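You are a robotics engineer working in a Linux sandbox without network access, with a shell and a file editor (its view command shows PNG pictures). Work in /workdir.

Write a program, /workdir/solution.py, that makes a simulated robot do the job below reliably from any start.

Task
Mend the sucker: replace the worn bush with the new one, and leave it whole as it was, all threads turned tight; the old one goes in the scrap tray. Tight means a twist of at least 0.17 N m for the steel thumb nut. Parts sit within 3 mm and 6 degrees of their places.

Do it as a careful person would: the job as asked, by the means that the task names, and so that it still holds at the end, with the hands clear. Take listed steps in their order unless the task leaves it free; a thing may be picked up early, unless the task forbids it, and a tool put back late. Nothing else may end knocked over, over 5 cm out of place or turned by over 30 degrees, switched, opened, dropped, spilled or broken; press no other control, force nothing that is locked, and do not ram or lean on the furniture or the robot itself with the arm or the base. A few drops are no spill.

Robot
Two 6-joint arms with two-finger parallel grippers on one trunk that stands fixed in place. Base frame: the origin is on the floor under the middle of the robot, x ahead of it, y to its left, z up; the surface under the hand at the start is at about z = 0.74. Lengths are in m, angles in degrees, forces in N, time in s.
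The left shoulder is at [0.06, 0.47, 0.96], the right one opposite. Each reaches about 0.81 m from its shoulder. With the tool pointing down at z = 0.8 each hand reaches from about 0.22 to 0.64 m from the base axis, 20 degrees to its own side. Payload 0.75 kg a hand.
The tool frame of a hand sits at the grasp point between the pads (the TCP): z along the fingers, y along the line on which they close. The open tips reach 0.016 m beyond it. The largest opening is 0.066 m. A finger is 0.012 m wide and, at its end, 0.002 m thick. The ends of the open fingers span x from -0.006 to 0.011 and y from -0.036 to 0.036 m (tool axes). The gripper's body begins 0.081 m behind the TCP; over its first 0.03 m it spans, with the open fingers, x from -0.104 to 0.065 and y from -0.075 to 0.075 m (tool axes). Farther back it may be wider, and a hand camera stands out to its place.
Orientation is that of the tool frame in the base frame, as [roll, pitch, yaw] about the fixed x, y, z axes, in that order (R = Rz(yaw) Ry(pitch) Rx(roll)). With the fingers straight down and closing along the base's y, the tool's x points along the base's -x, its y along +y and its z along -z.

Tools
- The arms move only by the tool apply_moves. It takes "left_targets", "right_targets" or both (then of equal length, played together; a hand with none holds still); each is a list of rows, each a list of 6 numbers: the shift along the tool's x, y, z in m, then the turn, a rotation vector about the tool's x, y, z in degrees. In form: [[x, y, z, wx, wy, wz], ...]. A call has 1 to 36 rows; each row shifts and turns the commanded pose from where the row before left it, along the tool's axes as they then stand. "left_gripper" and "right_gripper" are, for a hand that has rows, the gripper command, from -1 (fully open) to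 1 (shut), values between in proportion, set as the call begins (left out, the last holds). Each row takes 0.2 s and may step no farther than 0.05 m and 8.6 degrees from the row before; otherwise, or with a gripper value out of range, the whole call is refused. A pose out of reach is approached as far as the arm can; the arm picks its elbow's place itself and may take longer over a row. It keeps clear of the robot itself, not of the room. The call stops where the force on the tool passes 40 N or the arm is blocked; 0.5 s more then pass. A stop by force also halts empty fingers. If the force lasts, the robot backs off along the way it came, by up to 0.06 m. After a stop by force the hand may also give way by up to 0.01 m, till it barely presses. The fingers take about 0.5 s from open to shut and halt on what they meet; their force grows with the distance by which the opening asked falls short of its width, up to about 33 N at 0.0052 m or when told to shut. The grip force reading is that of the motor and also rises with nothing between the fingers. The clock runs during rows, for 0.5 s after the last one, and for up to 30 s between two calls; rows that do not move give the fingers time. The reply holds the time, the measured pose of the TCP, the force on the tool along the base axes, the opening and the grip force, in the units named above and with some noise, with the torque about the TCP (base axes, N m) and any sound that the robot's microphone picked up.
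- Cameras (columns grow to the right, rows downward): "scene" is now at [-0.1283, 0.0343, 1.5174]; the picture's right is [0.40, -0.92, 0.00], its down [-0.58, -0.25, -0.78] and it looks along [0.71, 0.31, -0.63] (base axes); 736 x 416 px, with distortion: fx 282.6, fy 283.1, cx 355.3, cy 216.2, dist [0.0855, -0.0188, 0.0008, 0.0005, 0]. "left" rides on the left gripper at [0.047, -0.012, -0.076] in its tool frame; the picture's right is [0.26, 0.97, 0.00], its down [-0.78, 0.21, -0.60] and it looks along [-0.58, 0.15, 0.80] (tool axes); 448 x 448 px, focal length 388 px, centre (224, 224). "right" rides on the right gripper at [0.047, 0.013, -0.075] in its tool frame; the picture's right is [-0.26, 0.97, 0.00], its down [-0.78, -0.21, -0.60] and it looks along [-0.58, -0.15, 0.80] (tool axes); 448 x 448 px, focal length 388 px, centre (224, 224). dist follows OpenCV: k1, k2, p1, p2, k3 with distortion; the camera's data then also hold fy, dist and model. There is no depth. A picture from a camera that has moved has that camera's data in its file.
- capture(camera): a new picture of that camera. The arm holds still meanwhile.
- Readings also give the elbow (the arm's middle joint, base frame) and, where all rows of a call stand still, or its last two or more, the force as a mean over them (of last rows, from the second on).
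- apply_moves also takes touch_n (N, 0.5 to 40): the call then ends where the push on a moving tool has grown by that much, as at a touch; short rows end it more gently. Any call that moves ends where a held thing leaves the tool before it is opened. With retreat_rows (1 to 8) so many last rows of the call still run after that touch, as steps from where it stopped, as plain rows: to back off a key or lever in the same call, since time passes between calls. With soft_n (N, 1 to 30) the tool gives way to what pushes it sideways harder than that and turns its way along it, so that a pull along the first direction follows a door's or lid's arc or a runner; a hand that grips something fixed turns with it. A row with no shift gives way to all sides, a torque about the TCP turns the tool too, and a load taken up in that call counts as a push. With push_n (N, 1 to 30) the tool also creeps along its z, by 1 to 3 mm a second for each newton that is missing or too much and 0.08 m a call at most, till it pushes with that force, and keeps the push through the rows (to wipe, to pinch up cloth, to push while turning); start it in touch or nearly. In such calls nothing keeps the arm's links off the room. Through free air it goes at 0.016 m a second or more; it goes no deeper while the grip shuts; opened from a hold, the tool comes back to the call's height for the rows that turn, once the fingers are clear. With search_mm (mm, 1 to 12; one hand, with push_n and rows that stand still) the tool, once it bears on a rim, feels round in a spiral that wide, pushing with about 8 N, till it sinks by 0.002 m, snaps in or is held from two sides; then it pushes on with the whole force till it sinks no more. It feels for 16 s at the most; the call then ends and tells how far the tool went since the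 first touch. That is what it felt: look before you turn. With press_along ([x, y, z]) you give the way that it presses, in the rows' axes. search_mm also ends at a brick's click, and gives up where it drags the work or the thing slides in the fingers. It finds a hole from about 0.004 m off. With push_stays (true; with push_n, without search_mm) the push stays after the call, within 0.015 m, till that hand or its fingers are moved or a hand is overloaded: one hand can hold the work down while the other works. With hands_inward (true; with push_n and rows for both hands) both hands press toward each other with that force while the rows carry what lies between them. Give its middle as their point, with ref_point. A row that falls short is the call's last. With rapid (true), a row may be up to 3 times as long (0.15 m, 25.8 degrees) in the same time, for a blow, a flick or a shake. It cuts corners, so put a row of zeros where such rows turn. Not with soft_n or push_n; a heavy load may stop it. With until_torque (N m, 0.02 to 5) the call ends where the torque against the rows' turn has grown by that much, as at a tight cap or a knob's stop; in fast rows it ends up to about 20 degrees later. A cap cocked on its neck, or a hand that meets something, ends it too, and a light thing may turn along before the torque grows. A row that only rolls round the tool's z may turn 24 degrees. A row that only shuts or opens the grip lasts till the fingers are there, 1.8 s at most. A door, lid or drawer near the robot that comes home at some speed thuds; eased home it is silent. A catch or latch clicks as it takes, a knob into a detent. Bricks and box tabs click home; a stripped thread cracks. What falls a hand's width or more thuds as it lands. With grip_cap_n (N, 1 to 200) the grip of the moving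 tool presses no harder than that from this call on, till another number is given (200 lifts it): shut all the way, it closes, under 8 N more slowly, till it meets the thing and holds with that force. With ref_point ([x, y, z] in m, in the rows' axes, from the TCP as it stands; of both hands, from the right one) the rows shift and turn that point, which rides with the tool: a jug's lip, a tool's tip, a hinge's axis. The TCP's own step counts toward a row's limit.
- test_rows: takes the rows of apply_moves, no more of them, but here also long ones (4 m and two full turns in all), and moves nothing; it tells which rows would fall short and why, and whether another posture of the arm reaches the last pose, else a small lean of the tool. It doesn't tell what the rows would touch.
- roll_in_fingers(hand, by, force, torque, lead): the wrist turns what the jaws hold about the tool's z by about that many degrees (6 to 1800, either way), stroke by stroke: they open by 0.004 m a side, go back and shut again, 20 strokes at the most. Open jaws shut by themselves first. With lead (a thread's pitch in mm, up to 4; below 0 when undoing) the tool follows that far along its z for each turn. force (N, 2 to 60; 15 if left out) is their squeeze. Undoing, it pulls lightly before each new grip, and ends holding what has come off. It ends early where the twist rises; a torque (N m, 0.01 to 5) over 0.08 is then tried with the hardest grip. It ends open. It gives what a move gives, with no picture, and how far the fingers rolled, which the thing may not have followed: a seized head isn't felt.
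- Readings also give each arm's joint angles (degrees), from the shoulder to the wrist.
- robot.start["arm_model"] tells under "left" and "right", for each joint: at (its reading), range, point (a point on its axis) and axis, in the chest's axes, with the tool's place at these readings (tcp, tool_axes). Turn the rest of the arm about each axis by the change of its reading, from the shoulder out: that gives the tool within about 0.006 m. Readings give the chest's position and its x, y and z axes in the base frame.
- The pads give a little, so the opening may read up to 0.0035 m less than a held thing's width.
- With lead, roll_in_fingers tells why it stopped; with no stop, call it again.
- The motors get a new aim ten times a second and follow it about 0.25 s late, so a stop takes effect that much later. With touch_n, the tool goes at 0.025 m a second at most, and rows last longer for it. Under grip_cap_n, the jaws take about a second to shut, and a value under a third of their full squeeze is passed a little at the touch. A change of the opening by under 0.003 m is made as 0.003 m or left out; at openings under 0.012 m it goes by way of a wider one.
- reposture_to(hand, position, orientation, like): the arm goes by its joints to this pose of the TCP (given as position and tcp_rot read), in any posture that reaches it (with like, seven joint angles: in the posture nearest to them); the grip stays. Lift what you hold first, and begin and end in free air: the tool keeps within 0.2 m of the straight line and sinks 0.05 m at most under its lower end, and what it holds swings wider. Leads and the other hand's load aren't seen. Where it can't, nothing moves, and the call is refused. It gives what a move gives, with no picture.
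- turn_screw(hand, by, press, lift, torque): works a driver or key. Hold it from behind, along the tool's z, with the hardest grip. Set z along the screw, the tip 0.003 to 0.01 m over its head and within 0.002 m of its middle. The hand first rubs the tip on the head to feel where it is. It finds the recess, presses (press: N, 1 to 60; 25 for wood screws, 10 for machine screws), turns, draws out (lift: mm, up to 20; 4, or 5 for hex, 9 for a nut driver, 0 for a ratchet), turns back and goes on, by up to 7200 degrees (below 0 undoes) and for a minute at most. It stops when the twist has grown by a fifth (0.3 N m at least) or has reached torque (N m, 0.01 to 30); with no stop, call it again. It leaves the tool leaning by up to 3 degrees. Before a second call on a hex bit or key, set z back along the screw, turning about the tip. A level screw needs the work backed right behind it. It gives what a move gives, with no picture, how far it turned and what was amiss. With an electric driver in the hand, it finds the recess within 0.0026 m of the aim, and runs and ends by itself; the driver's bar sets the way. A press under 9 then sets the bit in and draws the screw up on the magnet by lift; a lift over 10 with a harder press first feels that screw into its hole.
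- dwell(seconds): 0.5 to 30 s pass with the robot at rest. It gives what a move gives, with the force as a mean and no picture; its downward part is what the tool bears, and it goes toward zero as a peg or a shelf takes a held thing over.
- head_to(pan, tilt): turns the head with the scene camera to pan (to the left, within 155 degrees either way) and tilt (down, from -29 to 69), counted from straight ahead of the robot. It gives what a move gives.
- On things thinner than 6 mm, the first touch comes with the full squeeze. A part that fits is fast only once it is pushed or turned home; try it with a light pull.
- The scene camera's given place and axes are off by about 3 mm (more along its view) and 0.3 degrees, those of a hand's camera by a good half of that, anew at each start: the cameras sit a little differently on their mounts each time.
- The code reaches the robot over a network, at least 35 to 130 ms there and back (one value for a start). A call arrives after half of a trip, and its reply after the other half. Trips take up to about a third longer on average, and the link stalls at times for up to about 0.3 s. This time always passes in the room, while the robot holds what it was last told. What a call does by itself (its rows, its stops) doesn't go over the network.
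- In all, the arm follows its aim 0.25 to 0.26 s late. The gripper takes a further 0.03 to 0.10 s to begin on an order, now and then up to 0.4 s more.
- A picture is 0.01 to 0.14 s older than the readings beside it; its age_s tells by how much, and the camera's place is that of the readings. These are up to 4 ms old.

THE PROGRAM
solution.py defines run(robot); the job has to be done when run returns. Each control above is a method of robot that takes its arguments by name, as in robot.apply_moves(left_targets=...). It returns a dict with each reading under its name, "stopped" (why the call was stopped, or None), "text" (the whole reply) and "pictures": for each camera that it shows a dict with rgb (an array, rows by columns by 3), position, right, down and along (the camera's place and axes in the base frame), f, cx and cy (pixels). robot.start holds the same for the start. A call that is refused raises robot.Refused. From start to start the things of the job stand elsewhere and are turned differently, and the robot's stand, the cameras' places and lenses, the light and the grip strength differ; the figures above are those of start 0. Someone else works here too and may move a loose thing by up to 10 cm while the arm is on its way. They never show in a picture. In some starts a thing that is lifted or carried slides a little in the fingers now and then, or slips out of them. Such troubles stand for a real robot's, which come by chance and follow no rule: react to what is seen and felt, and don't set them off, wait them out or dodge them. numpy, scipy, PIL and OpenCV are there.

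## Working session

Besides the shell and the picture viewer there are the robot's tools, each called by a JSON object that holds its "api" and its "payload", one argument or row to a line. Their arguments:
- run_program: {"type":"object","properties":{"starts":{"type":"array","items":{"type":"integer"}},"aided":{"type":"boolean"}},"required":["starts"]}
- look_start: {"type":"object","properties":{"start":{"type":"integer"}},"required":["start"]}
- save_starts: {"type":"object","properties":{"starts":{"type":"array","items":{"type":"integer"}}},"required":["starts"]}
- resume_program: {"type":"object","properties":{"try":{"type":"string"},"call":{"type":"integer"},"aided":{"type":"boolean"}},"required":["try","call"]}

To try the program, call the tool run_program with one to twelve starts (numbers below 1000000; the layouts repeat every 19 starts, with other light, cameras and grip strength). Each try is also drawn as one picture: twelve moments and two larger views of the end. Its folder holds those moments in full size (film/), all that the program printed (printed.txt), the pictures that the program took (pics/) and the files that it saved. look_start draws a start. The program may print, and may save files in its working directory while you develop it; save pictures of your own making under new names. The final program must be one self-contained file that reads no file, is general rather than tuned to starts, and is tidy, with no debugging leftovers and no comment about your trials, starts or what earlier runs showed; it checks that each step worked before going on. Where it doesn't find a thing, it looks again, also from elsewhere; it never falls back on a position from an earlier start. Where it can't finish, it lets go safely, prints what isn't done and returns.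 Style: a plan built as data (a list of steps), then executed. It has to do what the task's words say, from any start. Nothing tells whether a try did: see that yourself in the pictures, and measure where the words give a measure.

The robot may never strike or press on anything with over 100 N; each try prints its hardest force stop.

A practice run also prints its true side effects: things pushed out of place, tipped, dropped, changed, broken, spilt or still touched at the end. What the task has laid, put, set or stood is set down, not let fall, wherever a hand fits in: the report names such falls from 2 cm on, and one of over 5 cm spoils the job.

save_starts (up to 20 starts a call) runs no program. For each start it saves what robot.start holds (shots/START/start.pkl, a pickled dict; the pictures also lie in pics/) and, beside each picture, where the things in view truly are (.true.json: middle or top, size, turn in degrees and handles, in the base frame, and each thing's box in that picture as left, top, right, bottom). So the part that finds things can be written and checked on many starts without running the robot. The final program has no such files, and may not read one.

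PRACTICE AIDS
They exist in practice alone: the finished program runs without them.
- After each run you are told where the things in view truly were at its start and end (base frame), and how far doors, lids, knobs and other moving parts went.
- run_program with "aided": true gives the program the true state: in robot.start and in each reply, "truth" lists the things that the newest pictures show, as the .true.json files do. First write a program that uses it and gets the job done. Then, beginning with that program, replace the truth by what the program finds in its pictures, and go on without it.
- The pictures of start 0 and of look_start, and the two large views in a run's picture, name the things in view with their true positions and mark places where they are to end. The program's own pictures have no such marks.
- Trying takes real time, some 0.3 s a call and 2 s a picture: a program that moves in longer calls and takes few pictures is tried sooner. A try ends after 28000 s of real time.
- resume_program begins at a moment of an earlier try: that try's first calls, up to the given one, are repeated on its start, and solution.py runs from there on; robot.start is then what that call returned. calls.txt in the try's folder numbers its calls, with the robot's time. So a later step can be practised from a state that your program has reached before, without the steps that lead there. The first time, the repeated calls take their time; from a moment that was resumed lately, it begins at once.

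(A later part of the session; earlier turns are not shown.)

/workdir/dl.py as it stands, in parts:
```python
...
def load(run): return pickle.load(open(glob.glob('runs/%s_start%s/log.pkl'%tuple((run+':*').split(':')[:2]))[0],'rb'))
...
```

```bash
cd /workdir && cat src/p6_job.py src/p7_run.py src/dev.py
```

```text
# ---------------------------------------------------------------- the steps of the job
# Each step goes on from whatever state it finds, so that it can be tried again.

class Job(Hands):

    def stow(self, arm):
        """Draw an arm back before its own shoulder."""
        tool = pose(leaning(0), [330, arm.chain.shoulder[1] * 0.77, TABLE + 260])
        arm.travel(tool)

    def survey(self):
        """Find the sucker, the tray, the new bush and the bare parts of the bench."""
        for arm in self.arms.values():
            arm.relax()
        scenes = [Scene(self.robot.start["pictures"]["scene"])]
        suckers = scenes[0].suckers()
        if not suckers:
            for arm in self.arms.values():
                self.stow(arm)
            scenes.append(self.scene())
            suckers = scenes[-1].suckers()
        if not suckers:
            raise Trouble("the sucker is nowhere to be seen")
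        self.sucker = suckers[0]
        self.arm, self.helper = sorted(self.arms.values(), key=lambda arm: np.linalg.norm(arm.chain.shoulder - self.sucker[:3, 3]))
        self.fitter = self.arm
        self.stow(self.helper)
        scenes.append(self.scene())
        self.mount_all()
        if not self.calibrate():
            raise Trouble("the hand's camera does not show the sucker")
        self.sucker = self.arm.shed_world_error() @ self.sucker
        self.mount_all()
        self.room = np.maximum(scenes[0].room(), scenes[-1].room())
        spare = self.parts["new bush"]
        for scene in scenes:
            self.tray = next(iter(scene.trays()), self.tray)
            bushes = [place for place in scene.bushes() if 40 < np.linalg.norm(gap(place, self.sucker)[:2]) < 330]
            spare.place = next(iter(bushes), spare.place)
        if spare.place is None:
            self.search(spare)

    def mount_all(self):
        for part in self.parts.values():
            if part.name != "new bush":
                part.place, part.mounted, part.firm = self.seat_of(part), True, True

    def take_off(self, name):
        part = self.parts[name]
        if name == "cup":
            self.piston.firm = self.parts["ring"].firm = False
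        if part.mounted and self.held is not part:
            self.pick_up(part)
        if self.held:
            self.park()

    def press_piston(self):
        """Push the piston down into the body and set it upright."""
        arm, piston = self.arm, self.piston
        for _ in range(3):
            if not self.locate(piston, self.look_at(self.sucker[:3, 3] + UP * 80, 150)):
                raise Trouble("the piston is not to be seen")
            tip = apply(inv(self.sucker) @ piston.place, UP * piston.height)
            if tip[2] < PISTON_TOP + 2 and np.hypot(*tip[:2]) < 4:
                return
            self.reach_for(piston)
            self.shut_on(piston)
            arm.creep(self.tool_for(self.seat_of(piston, -1), self.heading), force=piston.force, wiggle=piston.wiggle)
            self.let_go()
            piston.place = self.seat_of(piston)
        raise Trouble("the piston does not go down")

    def unscrew(self, name):
        """Run a nut up its thread, lift it off and stand it on the bench."""
        nut = self.parts[name]
        if nut.mounted:
            self.reach_for(nut)
            nut.place = self.seat_of(nut, 0 if nut.firm else np.clip(self.rise_of(nut), 0, THREAD_LENGTH))
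            nut.firm, sweep = False, self.sweep(nut)
            hard, light, last = (20, -20, 0), (sweep, -sweep, LIGHT_GRIP), (sweep, 0, LIGHT_GRIP)
            strokes = [hard] * 2 + [light] * self.strokes_for(nut, THREAD_LENGTH - self.rise_of(nut)) + [last]
            for stroke in strokes + ([light] * 3 + [last]) * 3:
                lifted = self.stroke(nut, *stroke) > 2 and self.rise_of(nut) > THREAD_LENGTH - 2
                if lifted or stroke is last:
                    self.shut_on(nut)
                    if self.draw_off(nut):
                        break
                    self.release()
                    nut.place = self.seat_of(nut, np.clip(self.rise_of(nut), 0, THREAD_LENGTH))
            else:
                raise Trouble(f"the {name} does not come off its thread")
        if self.held:
            self.park()

    def find_tray(self):
        """Look where the tray is now; gives how far it has moved."""
        last, self.tray = self.tray, next(iter(self.scene().trays()), None)
        if self.tray is None:
            self.stow(self.arm)
            self.tray = next(iter(self.scene().trays()), None)
        if self.tray is None:
            raise Trouble("the scrap tray is nowhere to be seen")
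        return np.inf if last is None else np.linalg.norm(gap(self.tray, last)[:2])

    def change_hands(self):
        self.stow(self.arm)
        self.arm, self.helper = self.helper, self.arm

    def in_tray(self, part):
        return self.held is not part and np.hypot(*gap(part.place, self.tray)[:2]) < 45

    def scrap(self, name):
        """Take a part off and put it in the scrap tray, with the other hand if that lies too far."""
        part = self.parts[name]
        if self.tray is None:
            self.find_tray()
        if not self.in_tray(part) and self.stance(part.standing(), self.tray)[1] > 15 and self.arm is self.fitter:
            self.fetch(part, 0)
            between = (self.sucker[:3, 3] + self.tray[:3, 3]) / 2
            self.set_down(self.free_spot(part, between, self.arms.values()))
            self.change_hands()
            self.calibrate()
        if not self.in_tray(part):
            self.fetch(part, self.stance(part.standing(), self.tray)[1])
            for _ in range(3):
                heading, _ = self.stance(part, self.tray, [self.lean])
                self.arm.travel(self.tool_for(shift(z=140) @ self.tray, heading))
                if self.find_tray() < 15:
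                    break
            self.set_down(shift(z=TRAY_FLOOR - TABLE) @ self.tray, 10, red)
            if not self.locate(part, self.sight()):
                part.lost = True
                raise Trouble(f"the {name} is not to be seen in the tray")
        if self.arm is not self.fitter:
            self.change_hands()

    def put_on(self, name):
        """Slide a part down its pin into its seat."""
        part = self.parts[name]
        self.start_on_pin(part, 6)
        self.push_home(part)
        self.let_go(PISTON_TOP + 10 - part.seat[2, 3])
        self.check_seat(part)

    def start_on_pin(self, part, depth):
        """Have a part in the fingers, and so far down its pin at least."""
        if not part.mounted:
            self.carry_to_pin(part)
            self.thread_on(part, depth)
        elif self.held is not part:
            self.reach_for(part)
            self.shut_on(part)

    def check_seat(self, part):
        if not self.locate(part, self.sight()) or self.rise_of(part) > 3.5:
            raise Trouble(f"the {part.name} is not in its seat")
        part.place, part.firm = self.seat_of(part), part.form in (BUSH, PLATE, NUT)

    def screw_on(self, name):
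        """Start a nut on its stud, run it down with a light grip, and turn it tight."""
        nut, fresh = self.parts[name], not self.parts[name].mounted
        self.start_on_pin(nut, 4.6)
        self.release()
        nut.place = self.seat_of(nut, THREAD_LENGTH if fresh else np.clip(self.rise_of(nut), 0, THREAD_LENGTH))
        sweep, strokes, twists = self.sweep(nut), self.strokes_for(nut, self.rise_of(nut) + 0.2), []
        for _ in range(8):
            for _ in range(strokes):
                self.stroke(nut, -sweep, sweep, LIGHT_GRIP)
            twists.append(self.tighten(nut))
            if twists[-1] >= TIGHT or sum(twist >= TIGHT_ENOUGH for twist in twists) >= 2:
                self.arm.move_by(z=30, stride=8)
                return self.check_seat(nut)
            strokes = 3 * (twists[-1] < 0.12)
        raise Trouble(f"the {name} does not get tight")

    def snap_on(self, name):
        """Set a part on the piston's stem, and press it down with the fingertips till it snaps."""
        arm, part = self.arm, self.parts[name]
        if not part.mounted:
            arm.sounds = ""
            self.start_on_pin(part, 4)
            self.let_go()
        for force in (18, 24, 30):
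            if "snap" not in arm.sounds:
                self.press_on(part, force)
        if "snap" not in arm.sounds:
            raise Trouble(f"the {name} does not snap on")
        self.check_seat(part)

    def stand_clear(self):
        """Look the sucker over from above, and draw the hand back."""
        view = self.look_at(self.sucker[:3, 3] + UP * 80, 170)
        for name in ("first nut", "second nut", "cup"):
            part = self.parts[name]
            if not self.locate(part, view) or abs(self.rise_of(part)) > 3:
                raise Trouble(f"the {name} is not in its seat")
        self.stow(self.arm)

    def raise_hand(self):
        """Get the hand up into free air, leaving on its pin what is on it."""
        arm, part = self.arm, self.held
        arm.relax()
        if part and not arm.holding:
            part.place, part.lost, self.held = arm.tool @ self.hold, True, None
        elif part and part.mounted:
            self.let_go(0)
        if not self.held and arm.opening < arm.width + 3:
            arm.grip(arm.width + GAPE)
        arm.move_by(z=max(0, TRAVEL_HEIGHT - arm.tool[2, 3]), stride=6)

    def recover(self):
        """After a trouble, raise the hand and find again what was lost."""
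        self.raise_hand()
        for part in self.parts.values():
            if part.lost:
                self.retrieve(part)

    def retrieve(self, part):
        """Find a part that was dropped, on its pin or on the bench."""
        below = shift(*part.place[:2, 3], TABLE) @ yawed(yaw_of(part.place))
        part.mounted = np.hypot(*gap(below, self.seat_of(part))[:2]) < 15
        part.lay(0)
        if not (part.mounted and self.locate(part, self.look_at(self.seat_of(part)[:3, 3], 150))):
            part.place, part.mounted = below, False
            self.search(part)
        part.lost = False

    def give_up(self):
        """Set down what is held and draw the hand back, as far as that can be done safely."""
        try:
            self.raise_hand()
            if self.held:
                self.park()
            self.stow(self.arm)
        except (Trouble, self.robot.Refused) as trouble:
            print(f"the hand is not clear: {trouble}")


TRIES = 5
PLAN = [
    (Job.survey,),
    (Job.take_off, "cup"),
    (Job.take_off, "ring"),
    (Job.press_piston,),
    (Job.unscrew, "first nut"),
    (Job.unscrew, "second nut"),
    (Job.take_off, "plate"),
    (Job.scrap, "worn bush"),
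    (Job.press_piston,),
    (Job.put_on, "new bush"),
    (Job.put_on, "plate"),
    (Job.screw_on, "second nut"),
    (Job.screw_on, "first nut"),
    (Job.put_on, "ring"),
    (Job.snap_on, "cup"),
    (Job.stand_clear,),
]


def title(step, *arguments):
    return " ".join([step.__name__.replace("_", " "), *arguments])


def attempt(job, step, *arguments):
    """Do one step of the plan, recovering and trying again after a trouble."""
    for number in range(TRIES):
        try:
            if number:
                job.recover()
            step(job, *arguments)
            return True
        except (Trouble, job.robot.Refused) as trouble:
            print(f"{title(step, *arguments)}: {trouble}")
    return False


def run(robot):
    job = Job(robot)
    for number, entry in enumerate(PLAN):
        if not attempt(job, *entry):
            job.give_up()
            print("Not done:", ", ".join(title(*entry) for entry in PLAN[number:]))
            return
    print("The sucker is mended, and the worn bush is in the scrap tray.")

import pickle as _pickle, time as _time, copy as _copy, glob as _glob, traceback as _tb
np.set_printoptions(suppress=True, linewidth=200, precision=2)
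DEV = dict(n=0, truth=None, log=[], fits=[], pics=[], marks={}, base=None, depth=0, job=None)
_trace = open('trace.txt', 'w')
def say(*a):
    print(f'{DEV["n"]:4d} ' + '  ' * DEV['depth'] + ' '.join(str(x) for x in a), file=_trace, flush=True)
def _r(x, k=1): return np.round(x, k)
def _rel(frame, point=np.zeros(3)):
    J = DEV['job']
    return apply(inv(J.sucker) @ frame, point) if J is not None and J.sucker is not None else apply(frame, point)
def _tilt(frame): return np.degrees(np.arccos(np.clip(frame[2, 2], -1, 1)))
def _true(name):
    J = DEV['job']; out = []
    for t in DEV['truth'] or []:
        if 'centre' in t and name.split()[-1] in t['name'] and ('bush' not in name or name == t['name']):
            out.append((t['centre'], t))
    return out
def _truth_text(part):
    J = DEV['job']; c = _true(part.name)
    if not c or part.place is None: return ''
    t = min(c, key=lambda p: np.linalg.norm(1000 * np.array(p[0]) - part.place[:3, 3]))[1]
    S = DEV.get('true_sucker', J.sucker)
    return f"| true {_r(apply(inv(S), 1000 * np.array(t['centre']))[:2], 0)} foot {round(t['foot_top_z'][0] * 1000 - 740)} tilt {t['tilt']}"
class _Robot:
    def __init__(s, r, start): s._r = r; s.start = start; s.Refused = r.Refused
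    def __getattr__(s, name):
        f = getattr(s._r, name)
        def call(**kw):
            DEV['n'] += 1
            r = f(**kw)
            if r.get('truth') and r.get('pictures'): DEV['truth'] = r['truth']
            if r.get('heard') or 'push_n' in kw: say('!', name, 'HEARD', r.get('heard'), r.get('stopped'), r.get('the left tool went since the first touch'), r.get('left_mean force'), 'clock', r['clock'])
            DEV['log'].append((DEV['n'], name, kw, {k: v for k, v in r.items() if k != 'pictures'}))
            for cam, p in r.get('pictures', {}).items():
                DEV['pics'].append((DEV['n'], cam, {**p, 'rgb': cv2.imencode('.png', p['rgb'])[1]}))
            return r
        return call
_send = Arm.send
def _logged_send(a, commands, opening=None, **o):
    try: return _send(a, commands, opening, **o)
    finally:
        J = DEV['job']; r = a.reply; s = a.side
        t = a.tool; pt = J.hold[:3, 3] if J.held and J.arm is a else PADS
        say(f". {'foot' if pt is not PADS else 'pads'} {_r(_rel(t, pt))} hd {wrap(yaw_of(t) + 180):.0f} lag {_r(np.degrees(a.angles - a.aims() - a.sag))} eff {a.effort():.1f} w {a.width:.1f} g {r[s + '_grip_force']:.0f} F {_r(r[s + '_ft_force'], 0)} Tz {r[s + '_torque'][2]} tw {a.twisting():.2f}",
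            '!' + r['stopped'][:70] if r['stopped'] else '', '!HEARD ' + str(r['heard']) if r.get('heard') else '', '!REACH' if 'out of reach' in r['text'] else '')
Arm.send = _logged_send
_fit = View.fit
def _name(s):
    if isinstance(s[0], Laid): return (_name0(s[0].shape), s[0].frame)
    return _name0(s)
def _name0(s):
    for k, v in globals().items():
        if v is s: return k
    return '?'
def _logged_fit(self, group, prior, spread, about, others=(), reach=0, swing=False):
    found = _fit(self, group, prior, spread, about, others, reach, swing)
    DEV['fits'].append(dict(n=DEV['pics'][-1][0] if DEV['pics'] else 0, group=[(_name(s), p) for s, p in group], others=[(_name(s), p) for s, p in others],
        prior=prior, spread=spread, about=about, reach=reach, swing=swing, frame=found.frame, score=found.score, count=found.count, hidden=np.packbits(self.hidden), camera=self.camera))
    return found
View.fit = _logged_fit
def _short(v):
    if isinstance(v, Part): return v.name
    if isinstance(v, np.ndarray) and v.shape == (4, 4): return f'@{_r(_rel(v))}'
    if isinstance(v, (float, np.floating)): return f'{v:.2f}'
    if isinstance(v, tuple): return '(' + ','.join(_short(x) for x in v) + ')'
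    if isinstance(v, (View, range, Scene)): return ''
    if isinstance(v, Arm): return v.side
    if isinstance(v, list): return '[..]'
    return str(v)
def _wrap(cls, name, before=True, after=None):
    f = getattr(cls, name)
    def g(s, *a, **k):
        if before: say(f'> {name}', *[_short(x) for x in a], *[f'{x}={_short(y)}' for x, y in k.items()])
        DEV['depth'] += before; n0 = len(DEV['fits']); t0 = s.arm.tool if isinstance(s, Bench) else None
        h0 = s.hold if isinstance(s, Bench) else None
        try: r = f(s, *a, **k)
        except Trouble as e:
            DEV['depth'] -= before; say(f'< {name} RAISED {type(e).__name__} {e}'); raise
        DEV['depth'] -= before
        if after: say(f'< {name}', after(s, a, r, DEV['fits'][n0:], t0, h0))
        return r
    setattr(cls, name, g)
def _best(fits):
    f = max(fits, key=lambda f: f['score'] * np.sqrt(f['count'])); return f"{f['score']:.2f}/{f['count']}"
def _sight(s, a, r, fits, t0, h0):
    g = gap(s.arm.tool, t0)
    return f"{_best(fits[:1])} {'' if r.anchored else 'LOOSE'} corr {_r(g[:3])} {_r(np.degrees(g[3:]))}"
def _held(s, a, r, fits, t0, h0):
    p = s.held; d = inv(h0) @ s.hold; c = UP * p.grip
    return f"{p.name} {_best(fits)} {'MISSED' if h0 is s.hold else ''} moved {_r(apply(d, c) - c)} {_r(np.degrees(logm(d[:3, :3])))} foot {_r(_rel(p.place))} tilt {_tilt(p.place):.1f} {_truth_text(p)}"
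def _located(s, a, r, fits, t0, h0):
    p = a[0]
    return f"{p.name} {r} {'REST %d' % p.tilt if p.tilt else ''} {_best(fits) if fits else ''} " + (f"foot {_r(_rel(p.place))} mid {_r(_rel(p.place, p.middle)[:2])} tilt {_tilt(p.place):.1f} {_truth_text(p)}" if p.place is not None else '')
_ret = lambda s, a, r, *_: _short(r)
_wrap(Bench, 'sight', False, _sight); _wrap(Bench, 'see_held', False, _held); _wrap(Bench, 'locate', False, _located); _wrap(Bench, 'scan', False, _located)
for _n in ('creep', 'press'): _wrap(Arm, _n, True, _ret)
_wrap(Arm, 'settle')
_wrap(Arm, 'find_mount', False, lambda s, a, r, fits, *_: f'{r} {_best(fits)}')
for _n in ('stance', 'free_spot'): _wrap(Hands, _n, False, _ret)
for _n in ('tighten', 'takes_thread'): _wrap(Hands, _n, True, _ret)
_wrap(Hands, 'stroke', False, lambda s, a, r, *_: f'{a[1]:.0f} {a[2]:.0f} rose {r:.1f} rise {s.rise_of(a[0]):.1f}')
for _c, _skip in ((Bench, ('search', 'calibrate', 'look_at')), (Job, ('recover', 'retrieve', 'give_up', 'change_hands', 'stand_up')), (Hands, ('reach_for', 'let_go', 'draw_off', 'set_down', 'thread_on', 'push_home', 'carry_to_pin', 'press_on', 'park'))):
    for _n in _skip:
        if hasattr(_c, _n): _wrap(_c, _n)
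def _plain(v):
    if isinstance(v, Part): return ('#part', v.name)
    if isinstance(v, Arm): return ('#arm', v.side)
    return _copy.deepcopy(v)
def mark(job, name):
    DEV['marks'][name] = dict(n=DEV['n'], truth=DEV['truth'], true_sucker=DEV.get('true_sucker'),
        job={k: _plain(v) for k, v in vars(job).items() if k not in ('robot', 'arms', 'parts')},
        arms={s: {k: _plain(v) for k, v in vars(a).items() if k not in ('robot', 'chain')} for s, a in job.arms.items()},
        parts={n: {k: _plain(v) for k, v in vars(p).items() if k in ('place', 'mounted', 'firm', 'lost', 'doubtful', 'tilt')} for n, p in job.parts.items()})
    say(f'== {name} @call {DEV["n"]} clock {job.arm.reply["clock"]}')
def restore(job):
    m = DEV['base']
    def live(v):
        if isinstance(v, tuple) and len(v) == 2 and isinstance(v[0], str):
            if v[0] == '#part': return job.parts[v[1]]
            if v[0] == '#arm': return job.arms[v[1]]
        return v
    for k, v in m['job'].items(): setattr(job, k, live(v))
    for s, d in m['arms'].items():
        for k, v in d.items(): setattr(job.arms[s], k, live(v))
        job.arms[s].holding = bool(job.arms[s].holding)
    for n, d in m['parts'].items():
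        for k, v in d.items(): setattr(job.parts[n], k, live(v))
        job.parts[n].lay(job.parts[n].tilt)
    DEV['truth'] = m['truth']
    if 'fitter' not in m['job']: job.fitter = job.arms['left']
    for a in job.arms.values(): a.relax(); DEV['n'] -= 0
    if m['true_sucker'] is not None: DEV['true_sucker'] = m['true_sucker']
_init = Job.__init__
def _job_init(job, robot):
    _init(job, robot); DEV['job'] = job
    if DEV['base']: restore(job)
    else:
        for t in robot.start.get('truth') or []:
            if t['name'] == 'blue cover plate' and 'centre' in t: DEV['true_sucker'] = yawed(t['yaw'], [1000 * t['centre'][0], 1000 * t['centre'][1], TABLE])
Job.__init__ = _job_init
def _marked(k, f):
    def g(job, *a):
        if k not in DEV['marks']:
            mark(job, k)
        say('#####', f.__name__, *a); DEV['depth'] = 0
        try: return f(job, *a)
        except Trouble as e:
            say('STEP RAISED', e); print(f'[{DEV["n"]}]', end=' '); raise
    g.__name__ = f.__name__; g.__doc__ = f.__doc__
    return g
_run = run
def run(robot):
    t = _time.time()
    start = robot.start
    PLAN[:] = [(_marked(k, step[0]), *step[1:]) for k, step in enumerate(PLAN)][:globals().get('UPTO', 99)]
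    if 'arm_model' not in start or start.get('clock', 0) > 0.5:
        old = _pickle.load(open(_glob.glob(f'/workdir/runs/{RESUME[0]}*/log.pkl')[0], 'rb'))
        start = old['start']; DEV['base'] = old['marks'][RESUME[1]]; DEV['n'] = DEV['base']['n']
        PLAN[:] = PLAN[RESUME[2] if len(RESUME) > 2 else RESUME[1]:]
    try:
        _run(_Robot(robot, start))
        mark(DEV['job'], 'end')
    except Exception:
        say(_tb.format_exc()); print(_tb.format_exc()[-350:])
    finally:
        print('\ncalls', DEV['n'], 'pictures', len(DEV['pics']), 'real', round(_time.time() - t), 'clock', DEV['job'].arm.reply['clock'])
        DEV['start'] = start; DEV['job'] = None
        _pickle.dump(DEV, open('log.pkl', 'wb'))
```

```bash
cd /workdir && cat src/p2_vision.py src/p2b_scene.py; cat tr.sh ed.py dl.py
```

```text
# ---------------------------------------------------------------- fitting shapes to a picture

RAY_STEPS = np.cumsum(np.linspace(0.5, 3.5, 64))
MARGIN = 80


def camera_pose(picture):
    axes = np.array([picture["right"], picture["down"], picture["along"]]).T
    return pose(Rotation.from_matrix(axes).as_matrix(), 1000 * np.array(picture["position"]))


class Fit:
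    """Where a thing lies in the camera's frame, the share of its edges found, and how sure it is."""

    def __init__(self, frame, score=0.0, count=0, information=np.zeros((6, 6))):
        self.frame, self.score, self.count, self.information = frame, score, count, information
        self.merit = score * np.sqrt(count)


class View:
    """One picture of a hand camera."""

    def __init__(self, picture):
        self.rgb = picture["rgb"]
        self.f, self.centre = picture["f"], np.array([picture["cx"], picture["cy"]]) - 0.5
        self.smooth = cv2.GaussianBlur(self.rgb.astype(np.float32), (0, 0), 0.7)
        slopes = np.linalg.norm(cv2.Sobel(self.smooth, cv2.CV_32F, 1, 0), axis=2) / 8 / np.sqrt(3)
        self.faint = max(2.5, 8 * np.percentile(slopes, 30))
        self.hidden = np.zeros(self.rgb.shape[:2], np.uint8)
        self.camera = camera_pose(picture)
        self.maps, self.anchored = None, False

    def project(self, points):
        return points[..., :2] / points[..., 2:] * self.f + self.centre

    def ground_at(self, pixel, height):
        """The point at a height that shows at a pixel."""
        ray = self.camera[:3, :3] @ np.r_[(pixel - self.centre) / self.f, 1]
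        return self.camera[:3, 3] + ray * (height - self.camera[2, 3]) / min(ray[2], -1e-3)

    def ground_points(self, height, step):
        """Points at a height, so many pixels apart, that are near enough to show a part."""
        rows, columns = (range(step // 2, size, step) for size in self.hidden.shape)
        points = [self.ground_at(np.array([x, y]), height) for y in rows for x in columns]
        return [point for point in points if np.linalg.norm(point - self.camera[:3, 3]) < 450]

    def lacks(self, points, colour, solids):
        """Whether many of the visible points (camera frame) have not got a colour."""
        x, y = np.round(self.project(points[self.unblocked(points, solids)])).astype(int).T
        return colour(self.smooth[y, x]).sum() < 0.55 * len(x)

    def hide_fingers(self, tool, width):
        for side in (-1, 1):
            corners = self.project(apply(tool, finger_corners(width, side))).astype(np.int32)
            cv2.fillConvexPoly(self.hidden, cv2.convexHull(corners), 1)
        self.hidden = cv2.dilate(self.hidden, np.ones((7, 7), np.uint8))

    def unblocked(self, points, solids):
        """Which points (camera frame) are in the picture, with no finger or solid before them."""
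        pixels = self.project(points)
        ok = (points[:, 2] > 20) & (pixels > 4).all(1) & (pixels < np.array(self.hidden.shape[::-1]) - 5).all(1)
        ok[ok] = self.hidden[pixels[ok, 1].astype(int), pixels[ok, 0].astype(int)] == 0
        seen = points[ok]
        rays = seen[:, None] * np.maximum(1 - RAY_STEPS / np.linalg.norm(seen, axis=1)[:, None], 0.05)[..., None]
        free = np.ones(len(seen), bool)
        for shapes, frame in solids:
            local = apply(inv(frame), rays)
            for shape in shapes:
                free &= ~shape.inside(local).any(1)
        ok[ok] = free
        return ok

    def edges(self, group, frame, others=()):
        """The visible edges of a group of (shapes, place in the group) that lies at frame."""
        rows = []
        for shapes, place in group:
            eye = inv(frame @ place)[:3, 3]
            rows.append(moved_edges(place, np.vstack([edge for shape in shapes for edge in shape.edges(eye)])))
        rows = np.vstack(rows)
        solids = [(shapes, frame @ place) for shapes, place in group] + list(others)
        return rows[self.unblocked(apply(frame, rows[:, :3]), solids)]

    def across(self, edges, frame):
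        """Edge points in the camera's frame, their pixels, and the unit normals in the picture."""
        points = apply(frame, edges[:, :3])
        pixels = self.project(points)
        along = self.project(points + 0.1 * edges[:, 3:] @ frame[:3, :3].T) - pixels
        along /= np.linalg.norm(along, axis=1)[:, None] + 1e-12
        return points, pixels, np.c_[-along[:, 1], along[:, 0]]

    def steps_across(self, pixels, normals, reach):
        """Offsets along the normals at which the colour steps, and the weight (0 to 1) of each."""
        s = np.arange(-reach - 1.5, reach + 1.6, 0.5)
        profile = 0
        for k in (-1.2, 0, 1.2):
            at = (pixels + k * normals[:, ::-1] * [1, -1])[:, None] + s[:, None] * normals[:, None]
            at = at.astype(np.float32)
            profile = profile + cv2.remap(self.smooth, at[..., 0], at[..., 1], cv2.INTER_CUBIC,
                                          borderMode=cv2.BORDER_REPLICATE) / 3
        slope = np.linalg.norm(profile[:, 2:] - profile[:, :-2], axis=2) / np.sqrt(3)
        a, b, c = slope[:, :-2], slope[:, 1:-1], slope[:, 2:]
        peak = (b > a) & (b >= c) & (b > self.faint / 2)
        offsets = s[2:-2] + peak * 0.25 * (a - c) / np.minimum(a - 2 * b + c, -1e-6)
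        return offsets, peak * b ** 2 / (b ** 2 + self.faint ** 2)

    def refine(self, edges, frame, prior, stiffness, about, scales):
        """Pull the edges onto the picture's, at ever finer scales, against a spring to the prior."""
        for scale in scales:
            points, pixels, normals = self.across(edges, frame)
            offsets, strength = self.steps_across(pixels, normals, max(2, int(2 * scale + 0.5)))
            by_point = np.c_[normals * self.f, -(normals * (pixels - self.centre)).sum(1)] / points[:, 2:]
            by_point = by_point @ frame[:3, :3]
            jacobian = np.c_[by_point, np.cross(edges[:, :3] - about, by_point)]
            moved = inv(prior) @ frame
            stretch = np.r_[apply(moved, about) - about, logm(moved[:3, :3])]
            step = np.zeros(6)
            for _ in range(4):
                weights = strength * np.exp(-0.5 * ((offsets - (jacobian @ step)[:, None]) / scale) ** 2)
                total = weights.sum(1) + 1e-9
                trust = total / (total + 0.25) / (4 * max(scale, 1.0) ** 2)
                information = jacobian.T @ (jacobian * trust[:, None])
                pull = jacobian.T @ (trust * (weights * offsets).sum(1) / total)
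                step = np.linalg.solve(information + stiffness, pull - stiffness @ stretch)
            frame = frame @ twist(step, about)
        return Fit(frame, weights.max(1).mean(), len(edges), information)

    def edge_maps(self):
        """Blurred maps of edge strength for twelve directions, with a blank margin."""
        if self.maps is None:
            gx, gy = (cv2.Sobel(self.smooth, cv2.CV_32F, *d) / 8 for d in ((1, 0), (0, 1)))
            power = (gx ** 2 + gy ** 2).mean(2)
            self.maps = []
            for a in np.arange(12) * np.pi / 12:
                share = ((gx * np.cos(a) + gy * np.sin(a)) ** 2).mean(2) / (power + 1e-3)
                strength = (share ** 4 * power / (power + self.faint ** 2) * (self.hidden == 0)).astype(np.float32)
                strength = cv2.GaussianBlur(strength, (0, 0), 2) - cv2.GaussianBlur(strength, (0, 0), 12)
                self.maps.append(np.pad(strength, MARGIN))
        return self.maps

    def best_shift(self, edges, frame, reach):
        """The merit and the size of the shift in the picture that lays the edges best."""
        _, pixels, normals = self.across(edges, frame)
        maps = [edge_map[MARGIN - reach:, MARGIN - reach:] for edge_map in self.edge_maps()]
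        bins = np.round(np.arctan2(normals[:, 1], normals[:, 0]) / (np.pi / 12)).astype(int) % 12
        merit = np.zeros((reach + 1, reach + 1))
        for (x, y), k in zip(np.round(pixels).astype(int), bins):
            if 0 <= x < self.hidden.shape[1] and 0 <= y < self.hidden.shape[0]:
                merit += maps[k][y:y + 2 * reach + 1:2, x:x + 2 * reach + 1:2]
        row, column = np.unravel_index(merit.argmax(), merit.shape)
        return merit.max(), 2 * np.array([column, row]) - reach

    def guesses(self, edges, frame, about, reach, swing):
        """Likely poses round frame: nearer, farther, rolled, and shifted by up to reach pixels."""
        middle = apply(frame, about)
        sight = middle / np.linalg.norm(middle)
        found = []
        for roll in (-4, 0, 4) if swing else (0,):
            for far in (-0.1, -0.05, 0, 0.05, 0.1) if swing else (0,):
                trial = twist(np.r_[middle * far, np.radians(roll) * sight], middle) @ frame
                merit, by = self.best_shift(edges[::1 + len(edges) // 400], trial, reach)
                ray = np.r_[(self.project(middle) + by - self.centre) / self.f, 1]
                found.append((merit, pose(expm(np.cross(sight, ray / np.linalg.norm(ray)))) @ trial))
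        return [trial for _, trial in sorted(found, key=lambda pair: -pair[0])[:4]]

    def fit(self, group, prior, spread, about, others=(), reach=0, swing=False):
        """Find a group near its prior pose; spread is that pose's covariance about a point of it."""
        stiffness, about = np.linalg.inv(spread), np.array(about, float)
        edges = self.edges(group, prior, others)
        best = Fit(prior)
        if len(edges) < 20:
            return best
        for frame in [prior] + (self.guesses(edges, prior, about, reach, swing) if reach else []):
            found = Fit(frame)
            for scales in ((5, 4, 3, 2) if swing else (3, 2), (2, 1.5, 1, 1, 0.7, 0.7)):
                edges = self.edges(group, found.frame, others)
                found = self.refine(edges, found.frame, prior, stiffness, about, scales) \
                    if len(edges) >= 20 else Fit(frame)
            if found.merit > 1.02 * best.merit:
                best = found
        return best


def spread_of(shifts, turns):
    return np.diag(np.r_[shifts, np.radians(turns)] ** 2)



# ---------------------------------------------------------------- the scene camera

class Scene:
    """One picture of the scene camera, resampled as maps of level planes."""

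    CELL = 3.0
    GRID = np.stack(np.meshgrid(np.arange(120, 900, CELL), np.arange(-450, 700, CELL), indexing="ij"), -1)

    def __init__(self, picture):
        self.rgb, self.camera = picture["rgb"], camera_pose(picture)
        self.lens = np.array([[picture["f"], 0, picture["cx"] - 0.5],
                              [0, picture.get("fy", picture["f"]), picture["cy"] - 0.5], [0, 0, 1]])
        self.distortion = np.array(picture.get("dist", np.zeros(5)), float)

    def colours(self, points):
        """The colours seen at a two-dimensional array of points."""
        seen = apply(inv(self.camera), points.reshape(-1, 3))
        pixels = cv2.projectPoints(seen, np.zeros(3), np.zeros(3), self.lens, self.distortion)[0]
        pixels = pixels.reshape(*points.shape[:2], 2).astype(np.float32)
        return cv2.remap(self.rgb, pixels[..., 0], pixels[..., 1], cv2.INTER_LINEAR)

    def plane(self, height):
        return self.colours(np.dstack([self.GRID, np.full(self.GRID.shape[:2], TABLE + height)]))

    def patches(self, colour, height, least, most):
        """The points of each patch of a colour whose area on a plane lies between two bounds."""
        count, labels, stats, _ = cv2.connectedComponentsWithStats(colour(self.plane(height)).astype(np.uint8))
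        return [self.GRID[labels == k] for k in range(1, count) if least < stats[k, 4] * self.CELL ** 2 < most]

    def suckers(self):
        """Likely poses of the sucker, the best first: a red cup over a blue plate."""
        plate = np.array([(x, y, z) for x in range(-56, 57, 8) for y, z in ((-19, 63), (-15, 68), (15, 68))], float)
        beside = np.array([(x, y, 66) for x in range(-56, 57, 16) for y in (-32, 30)] +
                          [(x, y, 66) for x in (-68, 68) for y in range(-16, 17, 8)], float)
        found = []
        for cup in self.patches(red, 112, 300, 2500):
            places = [yawed(yaw, [*cup.mean(0) + (x, y), TABLE])
                      for yaw in range(-180, 0, 2) for x in (-6, -3, 0, 3, 6) for y in (-6, -3, 0, 3, 6)]
            inner, outer = (np.clip(-sum(ratios(self.colours(np.array([apply(p, points) for p in places])))), 0, 1)
                            for points in (plate, beside))
            merit = inner.mean(1) - outer.mean(1)
            found.append((merit.max(), places[merit.argmax()]))
        return [place for merit, place in sorted(found, key=lambda pair: -pair[0]) if merit > 0.1]

    def trays(self):
        """Places of red patches of the scrap tray's size, the largest first."""
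        patches = sorted(self.patches(red, 14, 6000, 25000), key=len, reverse=True)
        middles = [cv2.minAreaRect(patch.astype(np.float32))[0] for patch in patches]
        return [shift(x, y, TABLE) for x, y in middles]

    def bushes(self):
        return [shift(*patch.mean(0), TABLE) for patch in self.patches(brass, 20, 250, 2200)]

    def room(self):
        """For each cell of the grid, how far the bare bench reaches round it."""
        logs = np.log(cv2.medianBlur(self.plane(0), 5).astype(np.float32) + 8)
        smooth = np.linalg.norm([cv2.Sobel(logs, cv2.CV_32F, *d) / 8 for d in ((1, 0), (0, 1))], axis=(0, 3)) < 0.045
        count, labels = cv2.connectedComponents(smooth.astype(np.uint8), connectivity=4)
        ahead = (np.abs(self.GRID - [400, 150]) < [130, 250]).all(2) & smooth
        bench = labels == np.bincount(labels[ahead], minlength=1).argmax()
        count, labels, stats, _ = cv2.connectedComponentsWithStats((~bench).astype(np.uint8))
        bench |= stats[labels, 4] < 30
        return cv2.distanceTransform(np.pad(bench, 1).astype(np.uint8), cv2.DIST_L2, 5)[1:-1, 1:-1] * self.CELL
#!/bin/bash
# tr.sh run:start [from to [all]]: trace; without 'all' the single moves are left out unless flagged
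if [[ $1 == *:* ]]; then f=runs/${1%:*}_start${1#*:}/trace.txt; else f=$(ls runs/$1_*/trace.txt | head -1); fi
awk -v a=${2:-0} -v b=${3:-99999} '$1>=a && $1<=b' $f | if [ -n "$4" ]; then cat; else grep -vE '^ *[0-9]+ +(\. [^!]*$|> (creep|settle|let_go|look_at)|< (stroke|settle True|creep -?0\.))'; fi | grep -vE '< press None|LOOSE corr \[0. 0. 0.\]' | sed -E 's/ +/ /g; s/\[ /[/g; s/ \]/]/g; s/\. /  /g; s/\.\]/]/g; s/-0 /0 /g; s/ +/ /g; s/^ //' | cut -c1-150
def sub(path, old, new, count=1):
    path='src/'+path; s=open(path).read(); assert s.count(old)>=1, (path, old); open(path,'w').write(s.replace(old,new,count))
def cut(path, first, last, new):
    path='src/'+path; s=open(path).read(); a=s.index(first); b=s.index(last,a+1) if last else len(s); open(path,'w').write(s[:a]+new+s[b:])
A,E4,H,J,P,V,S='p3_arm.py','p4_eyes.py','p5_hands.py','p6_job.py','p1b_parts.py','p2_vision.py','p2b_scene.py'
import pickle,sys,glob
exec(open('src/p1_shapes.py').read());exec(open('src/p1b_parts.py').read());exec(open('src/p2_vision.py').read());exec(open('src/p2b_scene.py').read());exec(open('src/p3_arm.py').read())
np.set_printoptions(suppress=True,linewidth=200,precision=2)
def load(run): return pickle.load(open(glob.glob('runs/%s_start%s/log.pkl'%tuple((run+':*').split(':')[:2]))[0],'rb'))
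def extra(reply): return ' | '.join(l for l in reply['text'].split('\n') if not l.startswith(('left_','right_','chest','head','clock','left joints','right joints')))
def rd(r,s='left'): return pose(Rotation.from_euler('xyz',r[s+'_tcp_rot'],degrees=True).as_matrix(),1000*np.array(r[s+'_position']))
def dump(run,a,b):
    D=load(run);c=rd(D['start']);ch=Chain(D['start'],'left')
    for n,name,kw,r in D['log']:
        c0=c
        for row in kw.get('left_targets',[]): c=c@pose(expm(np.radians(row[3:])),1000*np.array(row[:3]))
        if a<=n<=b and 'left_position' in r:
            q=ch.inverse(rd(r),np.radians(r['left_joint angles'])[JOINTS])
            print(n,name[:5],len(kw.get('left_targets',[])),'dcmd',np.round(c[:3,3]-c0[:3,3],1),'read',rd(r)[:3,3],'lag',np.round(np.degrees(q-ch.inverse(c,q)),1),'F',r['left_ft_force'],r['left_gripper_width'],extra(r)[:150])
def picture(D,n):
    p=[p for k,c,p in D['pics'] if k==n][0]
    return {**p,'rgb':cv2.imdecode(p['rgb'],1)}
```

```bash
cd /workdir && cat src/e4.py; cat rf.py; ls runs | tail -15; ls v | head -30
```

```text
RESUME=("033_start17",5)
def probe(job, name):
    nut, arm = job.parts[name], job.arm
    job.reach_for(nut); nut.place = job.seat_of(nut)
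    for k in range(3):
        job.steady(nut, 28); arm.grip(0); out = []
        for _ in range(14):
            arm.roll(-4); out.append(f'{arm.twisting():.2f}/{arm.width:.1f}')
        r = job.robot.capture(camera='left')
        print(name, ' '.join(out), [t['yaw'] for t in r['truth'] if 'nut' in t['name'] and 'centre' in t])
    arm.grip(NUT_OPENING); arm.move_by(z=30)
PLAN[5:] = [(probe, "second nut")]
from dl import *
def G(l): return [(globals()[n] if isinstance(n,str) and isinstance(globals()[n],list) else [globals()[n]] if isinstance(n,str) else [Laid(globals()[n[0]],n[1])],p) for n,p in l]
def refit(D,f,**k):
    v=View(picture(D,f['n']));v.hidden=np.unpackbits(f['hidden']).reshape(448,448);v.camera=f['camera']
    a=dict(prior=f['prior'],spread=f['spread'],about=f['about'],others=G(f['others']),reach=f['reach'],swing=f['swing']);a.update(k)
    return v,v.fit(G(f['group']),**a)
def tile(v,f,r,S=2,half=None):
    im=cv2.resize(v.rgb[...,::-1].copy(),None,fx=S,fy=S,interpolation=cv2.INTER_CUBIC)
    E=v.edges(G(f['group']),r.frame,G(f['others']))
    if len(E):
        P,uv,n=v.across(E,r.frame);off,st=v.steps_across(uv,n,2);w=(st*np.exp(-.5*(off/.7)**2)).max(1)
        for (x,y),k in zip(uv,w): cv2.circle(im,(int((x+.5)*S),int((y+.5)*S)),1,(0,255,0) if k>.4 else (0,0,255),-1)
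        if half:
            c=np.clip(uv.mean(0),half,448-half).astype(int)*S;im=im[c[1]-half*S:c[1]+half*S,c[0]-half*S:c[0]+half*S]
    elif half: im=im[:2*half*S,:2*half*S]
    im=im.copy();cv2.putText(im,f"{f['n']} {r.score:.2f}/{r.count}",(3,14),0,.5,(0,255,255));return im
def sheet(ims,cols,out='v/a.png'):
    while len(ims)%cols: ims.append(0*ims[0])
    cv2.imwrite(out,np.vstack([np.hstack(ims[i:i+cols]) for i in range(0,len(ims),cols)]))
def best(D,n,name):
    return max([f for f in D['fits'] if f['n']==n and name in (f["group"][0][0],f["group"][0][0][0])],key=lambda f:f['score']*np.sqrt(f['count']))
if __name__=='__main__':
    D=load(sys.argv[1]);ims=[]
    for a in sys.argv[3:]:
        n,name=a.split(':');f=best(D,int(n),name);v,r=refit(D,f);h=int(sys.argv[2]);ims.append(tile(v,f,r,3 if 0<h<80 else 2 if h else 1,h))
    sheet(ims,min(len(ims),4 if 0<h<90 else 3))
029_start1
029_start13
029_start3
029_start4
029_start7
029_start9
030_start1
031_start1
032_start1
033_start0
033_start17
033_start3
033_start7
034_start17
035_start17
a.png
ba1.pkl
poses1.pkl
```

```bash
cd /workdir && cat runs/034_start17/printed.txt | cut -c1-260; cat runs/035_start17/printed.txt | cut -c1-260; python3 - <<'E'
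from dl import *
D=load('033:17')
for n,name,kw,r in D['log']:
    if r.get('truth') and name=='capture' and 80<n<260:
        print(n,[(t['name'][:9],t['centre'],t['yaw'],t['tilt']) for t in r['truth'] if 'centre' in t and ('plate' in t['name'] or 'nut' in t['name'])])
E
```

```text
second nut -0.12/23.0 -0.18/22.9 -0.15/22.7 -0.08/22.7 -0.07/22.5 -0.04/22.5 -0.04/22.3 -0.05/22.3 -0.06/22.3 -0.10/22.3 -0.11/22.3 -0.10/22.3 -0.05/22.3 -0.05/22.3 [-90.0, -44.0]
second nut -0.04/22.9 -0.02/22.7 -0.06/22.7 -0.03/22.5 -0.05/22.3 -0.05/22.3 -0.05/22.3 -0.10/22.3 -0.07/22.3 -0.17/22.3 -0.13/22.5 -0.16/22.5 -0.15/22.5 -0.09/22.7 [-90.0, 16.0]
first nut -0.16/22.9 -0.08/22.9 -0.05/22.9 -0.05/22.9 -0.05/22.9 -0.05/22.9 -0.02/22.9 -0.02/22.9 -0.03/22.9 -0.04/22.9 -0.08/22.9 -0.04/22.9 -0.05/22.9 -0.05/22.9 [-35.0, 16.0]
first nut -0.04/22.7 -0.07/22.7 -0.04/22.7 -0.01/22.7 -0.01/22.7 -0.03/22.7 -0.03/22.7 -0.03/22.7 -0.05/22.7 -0.04/22.7 -0.02/22.7 -0.04/22.7 -0.01/22.7 0.00/22.7 [20.0, 16.0]
The sucker is mended, and the worn bush is in the scrap tray.

calls 183 pictures 8 real 97 clock 198.9
second nut -0.12/23.0 -0.11/22.7 -0.23/22.7 -0.32/22.7 -0.39/22.9 -0.30/22.9 -0.24/22.9 -0.14/22.7 -0.12/22.5 -0.19/22.3 -0.35/22.3 -0.34/22.7 -0.38/22.9 -0.25/23.0 []
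second nut -0.10/22.9 -0.10/22.7 -0.26/22.5 -0.40/22.7 -0.38/22.7 -0.28/22.9 -0.23/22.9 -0.17/22.7 -0.14/22.5 -0.25/22.3 -0.38/22.5 -0.42/22.7 -0.36/22.9 -0.31/23.2 []
second nut -0.14/22.9 -0.15/22.7 -0.24/22.5 -0.39/22.5 -0.35/22.7 -0.36/22.9 -0.28/22.9 -0.24/22.7 -0.14/22.5 -0.23/22.3 -0.39/22.3 -0.45/22.7 -0.41/22.9 -0.38/23.0 []
The sucker is mended, and the worn bush is in the scrap tray.

calls 235 pictures 5 real 77 clock 307.8
88 [('blue cove', [0.54, 0.17, 0.804], -90.0, 0), ('steel thu', [0.54, 0.215, 0.814], -90.0, 0), ('steel thu', [0.54, 0.125, 0.814], -90.0, 0)]
90 [('blue cove', [0.54, 0.17, 0.804], -90.0, 0), ('steel thu', [0.54, 0.215, 0.814], -90.0, 0), ('steel thu', [0.54, 0.125, 0.814], -90.0, 0)]
92 [('blue cove', [0.54, 0.17, 0.804], -90.0, 0), ('steel thu', [0.54, 0.215, 0.814], -90.0, 0), ('steel thu', [0.54, 0.125, 0.814], -90.0, 0)]
159 [('blue cove', [0.54, 0.17, 0.804], -90.0, 0), ('steel thu', [0.371, 0.268, 0.758], 73.0, 1), ('steel thu', [0.54, 0.125, 0.814], -90.0, 0)]
168 [('blue cove', [0.54, 0.17, 0.804], -90.0, 0), ('steel thu', [0.371, 0.267, 0.746], 73.0, 0), ('steel thu', [0.54, 0.125, 0.814], -90.0, 0)]
170 [('blue cove', [0.54, 0.17, 0.804], -90.0, 0), ('steel thu', [0.371, 0.267, 0.746], 73.0, 0), ('steel thu', [0.54, 0.125, 0.814], -90.0, 0)]
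172 [('blue cove', [0.54, 0.17, 0.804], -90.0, 0), ('steel thu', [0.371, 0.267, 0.746], 73.0, 0), ('steel thu', [0.54, 0.125, 0.814], -90.0, 0)]
```

```bash
cd /workdir && ./tr.sh 033:7 443 475 all | cut -c1-170; python3 - <<'E'
from dl import *
D=load('033:7')
print(D['marks'].keys())
E
```

```text
443 < sight 0.77/729 corr [0.1 -0.2 0.2] [0 0 0]
443 < locate piston True 0.76/214 foot [-0.2 -0.1 16] mid [0.1 0.6] tilt 1.0 | true [0 0] foot 16 tilt 1
443 == 9 @call 443 clock 671.1
443 ##### put_on new bush
443 > carry_to_pin new bush
443 < stance (-40.67,6)
443 > reach_for new bush 6
443 < stance (-32.28,18)
444 pads [28.9 55 44.5] hd -32 lag [0 -1.2 -0.1 -0.3 0.3 -0] eff -9.1 w 49.0 g 0 F [2 -1 5] Tz -0.03 tw -0.03 
445 < scan new bush True 0.75/225 foot [31 55.8 0.4] mid [31 55.8] tilt 0.1 | true [31 56] foot 0 tilt 0
446 pads [28.7 59.3 32] hd -32 lag [-0.3 -1.9 0 -0.2 0.2 0.5] eff -13.6 w 49.0 g 0 F [-9 6 10] Tz 0.04 tw 0.09 
447 < locate new bush True 0.64/204 foot [31.2 55.8 0.6] mid [31.2 55.8] tilt 0.2 | true [31 56] foot 0 tilt 0
447 > creep @[30.3 54.3 30.7] force=3 near=1
448 pads [30.9 60 31.4] hd -32 lag [-0.5 -1.5 -0.2 0 0.3 0.1] eff -10.9 w 49.0 g 0 F [2 -1 6] Tz 0.0 tw 0.03 
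449 pads [30.9 60.5 30.5] hd -31 lag [-0.7 -1.6 -0.6 0.2 -0.5 0.8] eff -11.4 w 49.0 g 0 F [5 -3 6] Tz 0.1 tw 0.21 
450 pads [30.5 60.1 30.5] hd -31 lag [-0.7 -1.7 -0.9 0.3 -0.9 1.6] eff -12.7 w 49.0 g 0 F [9 -4 7] Tz 0.23 tw 0.34 
451 pads [30.2 59.8 30.3] hd -30 lag [-0.7 -1.8 -1.2 0.5 -1.2 2.6] eff -12.8 w 49.0 g 0 F [9 -4 7] Tz 0.4 tw 0.50 
452 pads [29.6 59.4 30.3] hd -30 lag [-0.7 -2 -1 0.3 -1.5 3.5] eff -15.0 w 49.0 g 0 F [6 -3 5] Tz 0.62 tw 0.66 
453 pads [28.9 59.2 30.3] hd -29 lag [-0.7 -2.4 -1.2 0.3 -1.1 2.9] eff -17.6 w 49.0 g 0 F [12 -6 11] Tz 0.49 tw 0.57 
454 pads [28.9 59.3 30.2] hd -29 lag [-0.7 -2 -1 0.1 -0.8 2.6] eff -14.5 w 49.0 g 0 F [20 -10 8] Tz 0.31 tw 0.46 
455 pads [28.9 59.3 30.2] hd -29 lag [-0.7 -2 -1 0.1 -0.8 2.5] eff -14.5 w 49.0 g 0 F [20 -12 8] Tz 0.3 tw 0.45 
455 < creep 11.52
455 < stance (-32.38,18)
457 pads [29.4 54.7 46.1] hd -32 lag [-0.1 -1.2 -0.2 0 0.3 -0] eff -8.6 w 49.0 g 0 F [2 -1 4] Tz 0.01 tw -0.00 
458 < locate new bush True 0.75/225 foot [31.2 55.9 0.7] mid [31.2 55.9] tilt 0.1 | true [31 56] foot 0 tilt 0
459 pads [29.4 59.7 31.2] hd -32 lag [-0.4 -1.6 -0.2 0 0 0.5] eff -11.9 w 49.0 g 0 F [-9 6 8] Tz -0.03 tw 0.08 
460 < locate new bush True 0.68/200 foot [31.1 55.8 0.5] mid [31.2 55.8] tilt 0.2 | true [31 56] foot 0 tilt 0
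460 > creep @[30.2 54.3 30.5] force=3 near=1
461 pads [30.3 60.5 30.2] hd -31 lag [-0.6 -1.7 -0.4 0.2 -0.4 1.1] eff -12.1 w 48.6 g 0 F [14 -7 9] Tz 0.12 tw 0.24 
462 pads [30.4 60.9 29.9] hd -31 lag [-0.7 -1.4 -0.6 0 -0.3 1.5] eff -10.2 w 49.0 g 0 F [-12 8 7] Tz 0.18 tw 0.29 
463 pads [30.4 60.6 29.9] hd -31 lag [-0.7 -1.4 -1 0.2 -0.7 2.2] eff -10.1 w 49.0 g 0 F [-4 3 6] Tz 0.4 tw 0.44 
464 pads [30.1 60.4 29.9] hd -31 lag [-0.7 -1.5 -1.6 0.1 -1.1 2.9] eff -10.7 w 49.0 g 0 F [19 -10 6] Tz 0.42 tw 0.53 
465 pads [29.1 59.6 29.5] hd -29 lag [-0.8 -1.9 -1.3 0.3 -1.8 3.8] eff -13.8 w 49.0 g 0 F [30 -17 7] Tz 0.59 tw 0.67 
466 pads [29.1 59.8 29.4] hd -29 lag [-0.7 -2.2 -0.9 0.4 -1.6 2.7] eff -16.3 w 49.0 g 0 F [24 -13 10] Tz 0.39 tw 0.50 
467 pads [29.1 59.8 29.4] hd -29 lag [-0.7 -1.9 -0.9 0.3 -0.7 2.5] eff -13.7 w 49.0 g 1 F [6 -2 9] Tz 0.36 tw 0.48 
468 pads [29.1 60 29.5] hd -29 lag [-0.6 -1.7 -0.7 -0.1 -0.7 2.7] eff -12.7 w 49.0 g 0 F [-1 1 7] Tz 0.31 tw 0.41 
468 < creep 11.04
468 < stance (-32.37,18)
469 pads [31.5 54.5 44.6] hd -33 lag [0.1 -0.7 -0.9 -0.2 0.6 0] eff -5.0 w 49.0 g 0 F [3 -2 5] Tz -0.04 tw -0.03 
470 < sight 0.88/41 corr [-0.1 0.5 -0.4] [0 0 -0]
470 < locate new bush True 0.72/222 foot [30.8 55.9 0.2] mid [30.8 55.9] tilt 0.0 | true [31 56] foot 0 tilt 0
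471 pads [28.3 58.9 31.9] hd -32 lag [-0.3 -1.5 -0.5 0.1 0.4 0.3] eff -11.0 w 49.0 g 0 F [-9 6 8] Tz 0.01 tw 0.07 
472 < locate new bush True 0.69/162 foot [30.6 55.5 0.3] mid [30.6 55.6] tilt 0.2 | true [31 56] foot 0 tilt 0
472 > creep @[29.7 54 30.3] force=3 near=1
473 pads [28.7 59.7 31.1] hd -32 lag [-0.5 -1.4 -1 0 0.5 0.5] eff -10.6 w 49.0 g 0 F [4 -2 8] Tz -0.03 tw 0.09 
474 pads [28.8 59.9 31] hd -32 lag [-0.5 -1.4 -1 0 0.4 0.6] eff -10.5 w 49.0 g 0 F [5 -2 8] Tz 0.0 tw 0.11 
475 pads [29.1 59.9 30.4] hd -31 lag [-0.5 -1.4 -0.9 0 0.2 1] eff -10.4 w 49.0 g 0 F [13 -7 8] Tz 0.0 tw 0.17 
dict_keys([0, 1, 2, 3, 4, 5, 6, 7, 8, 9, 'end'])
```

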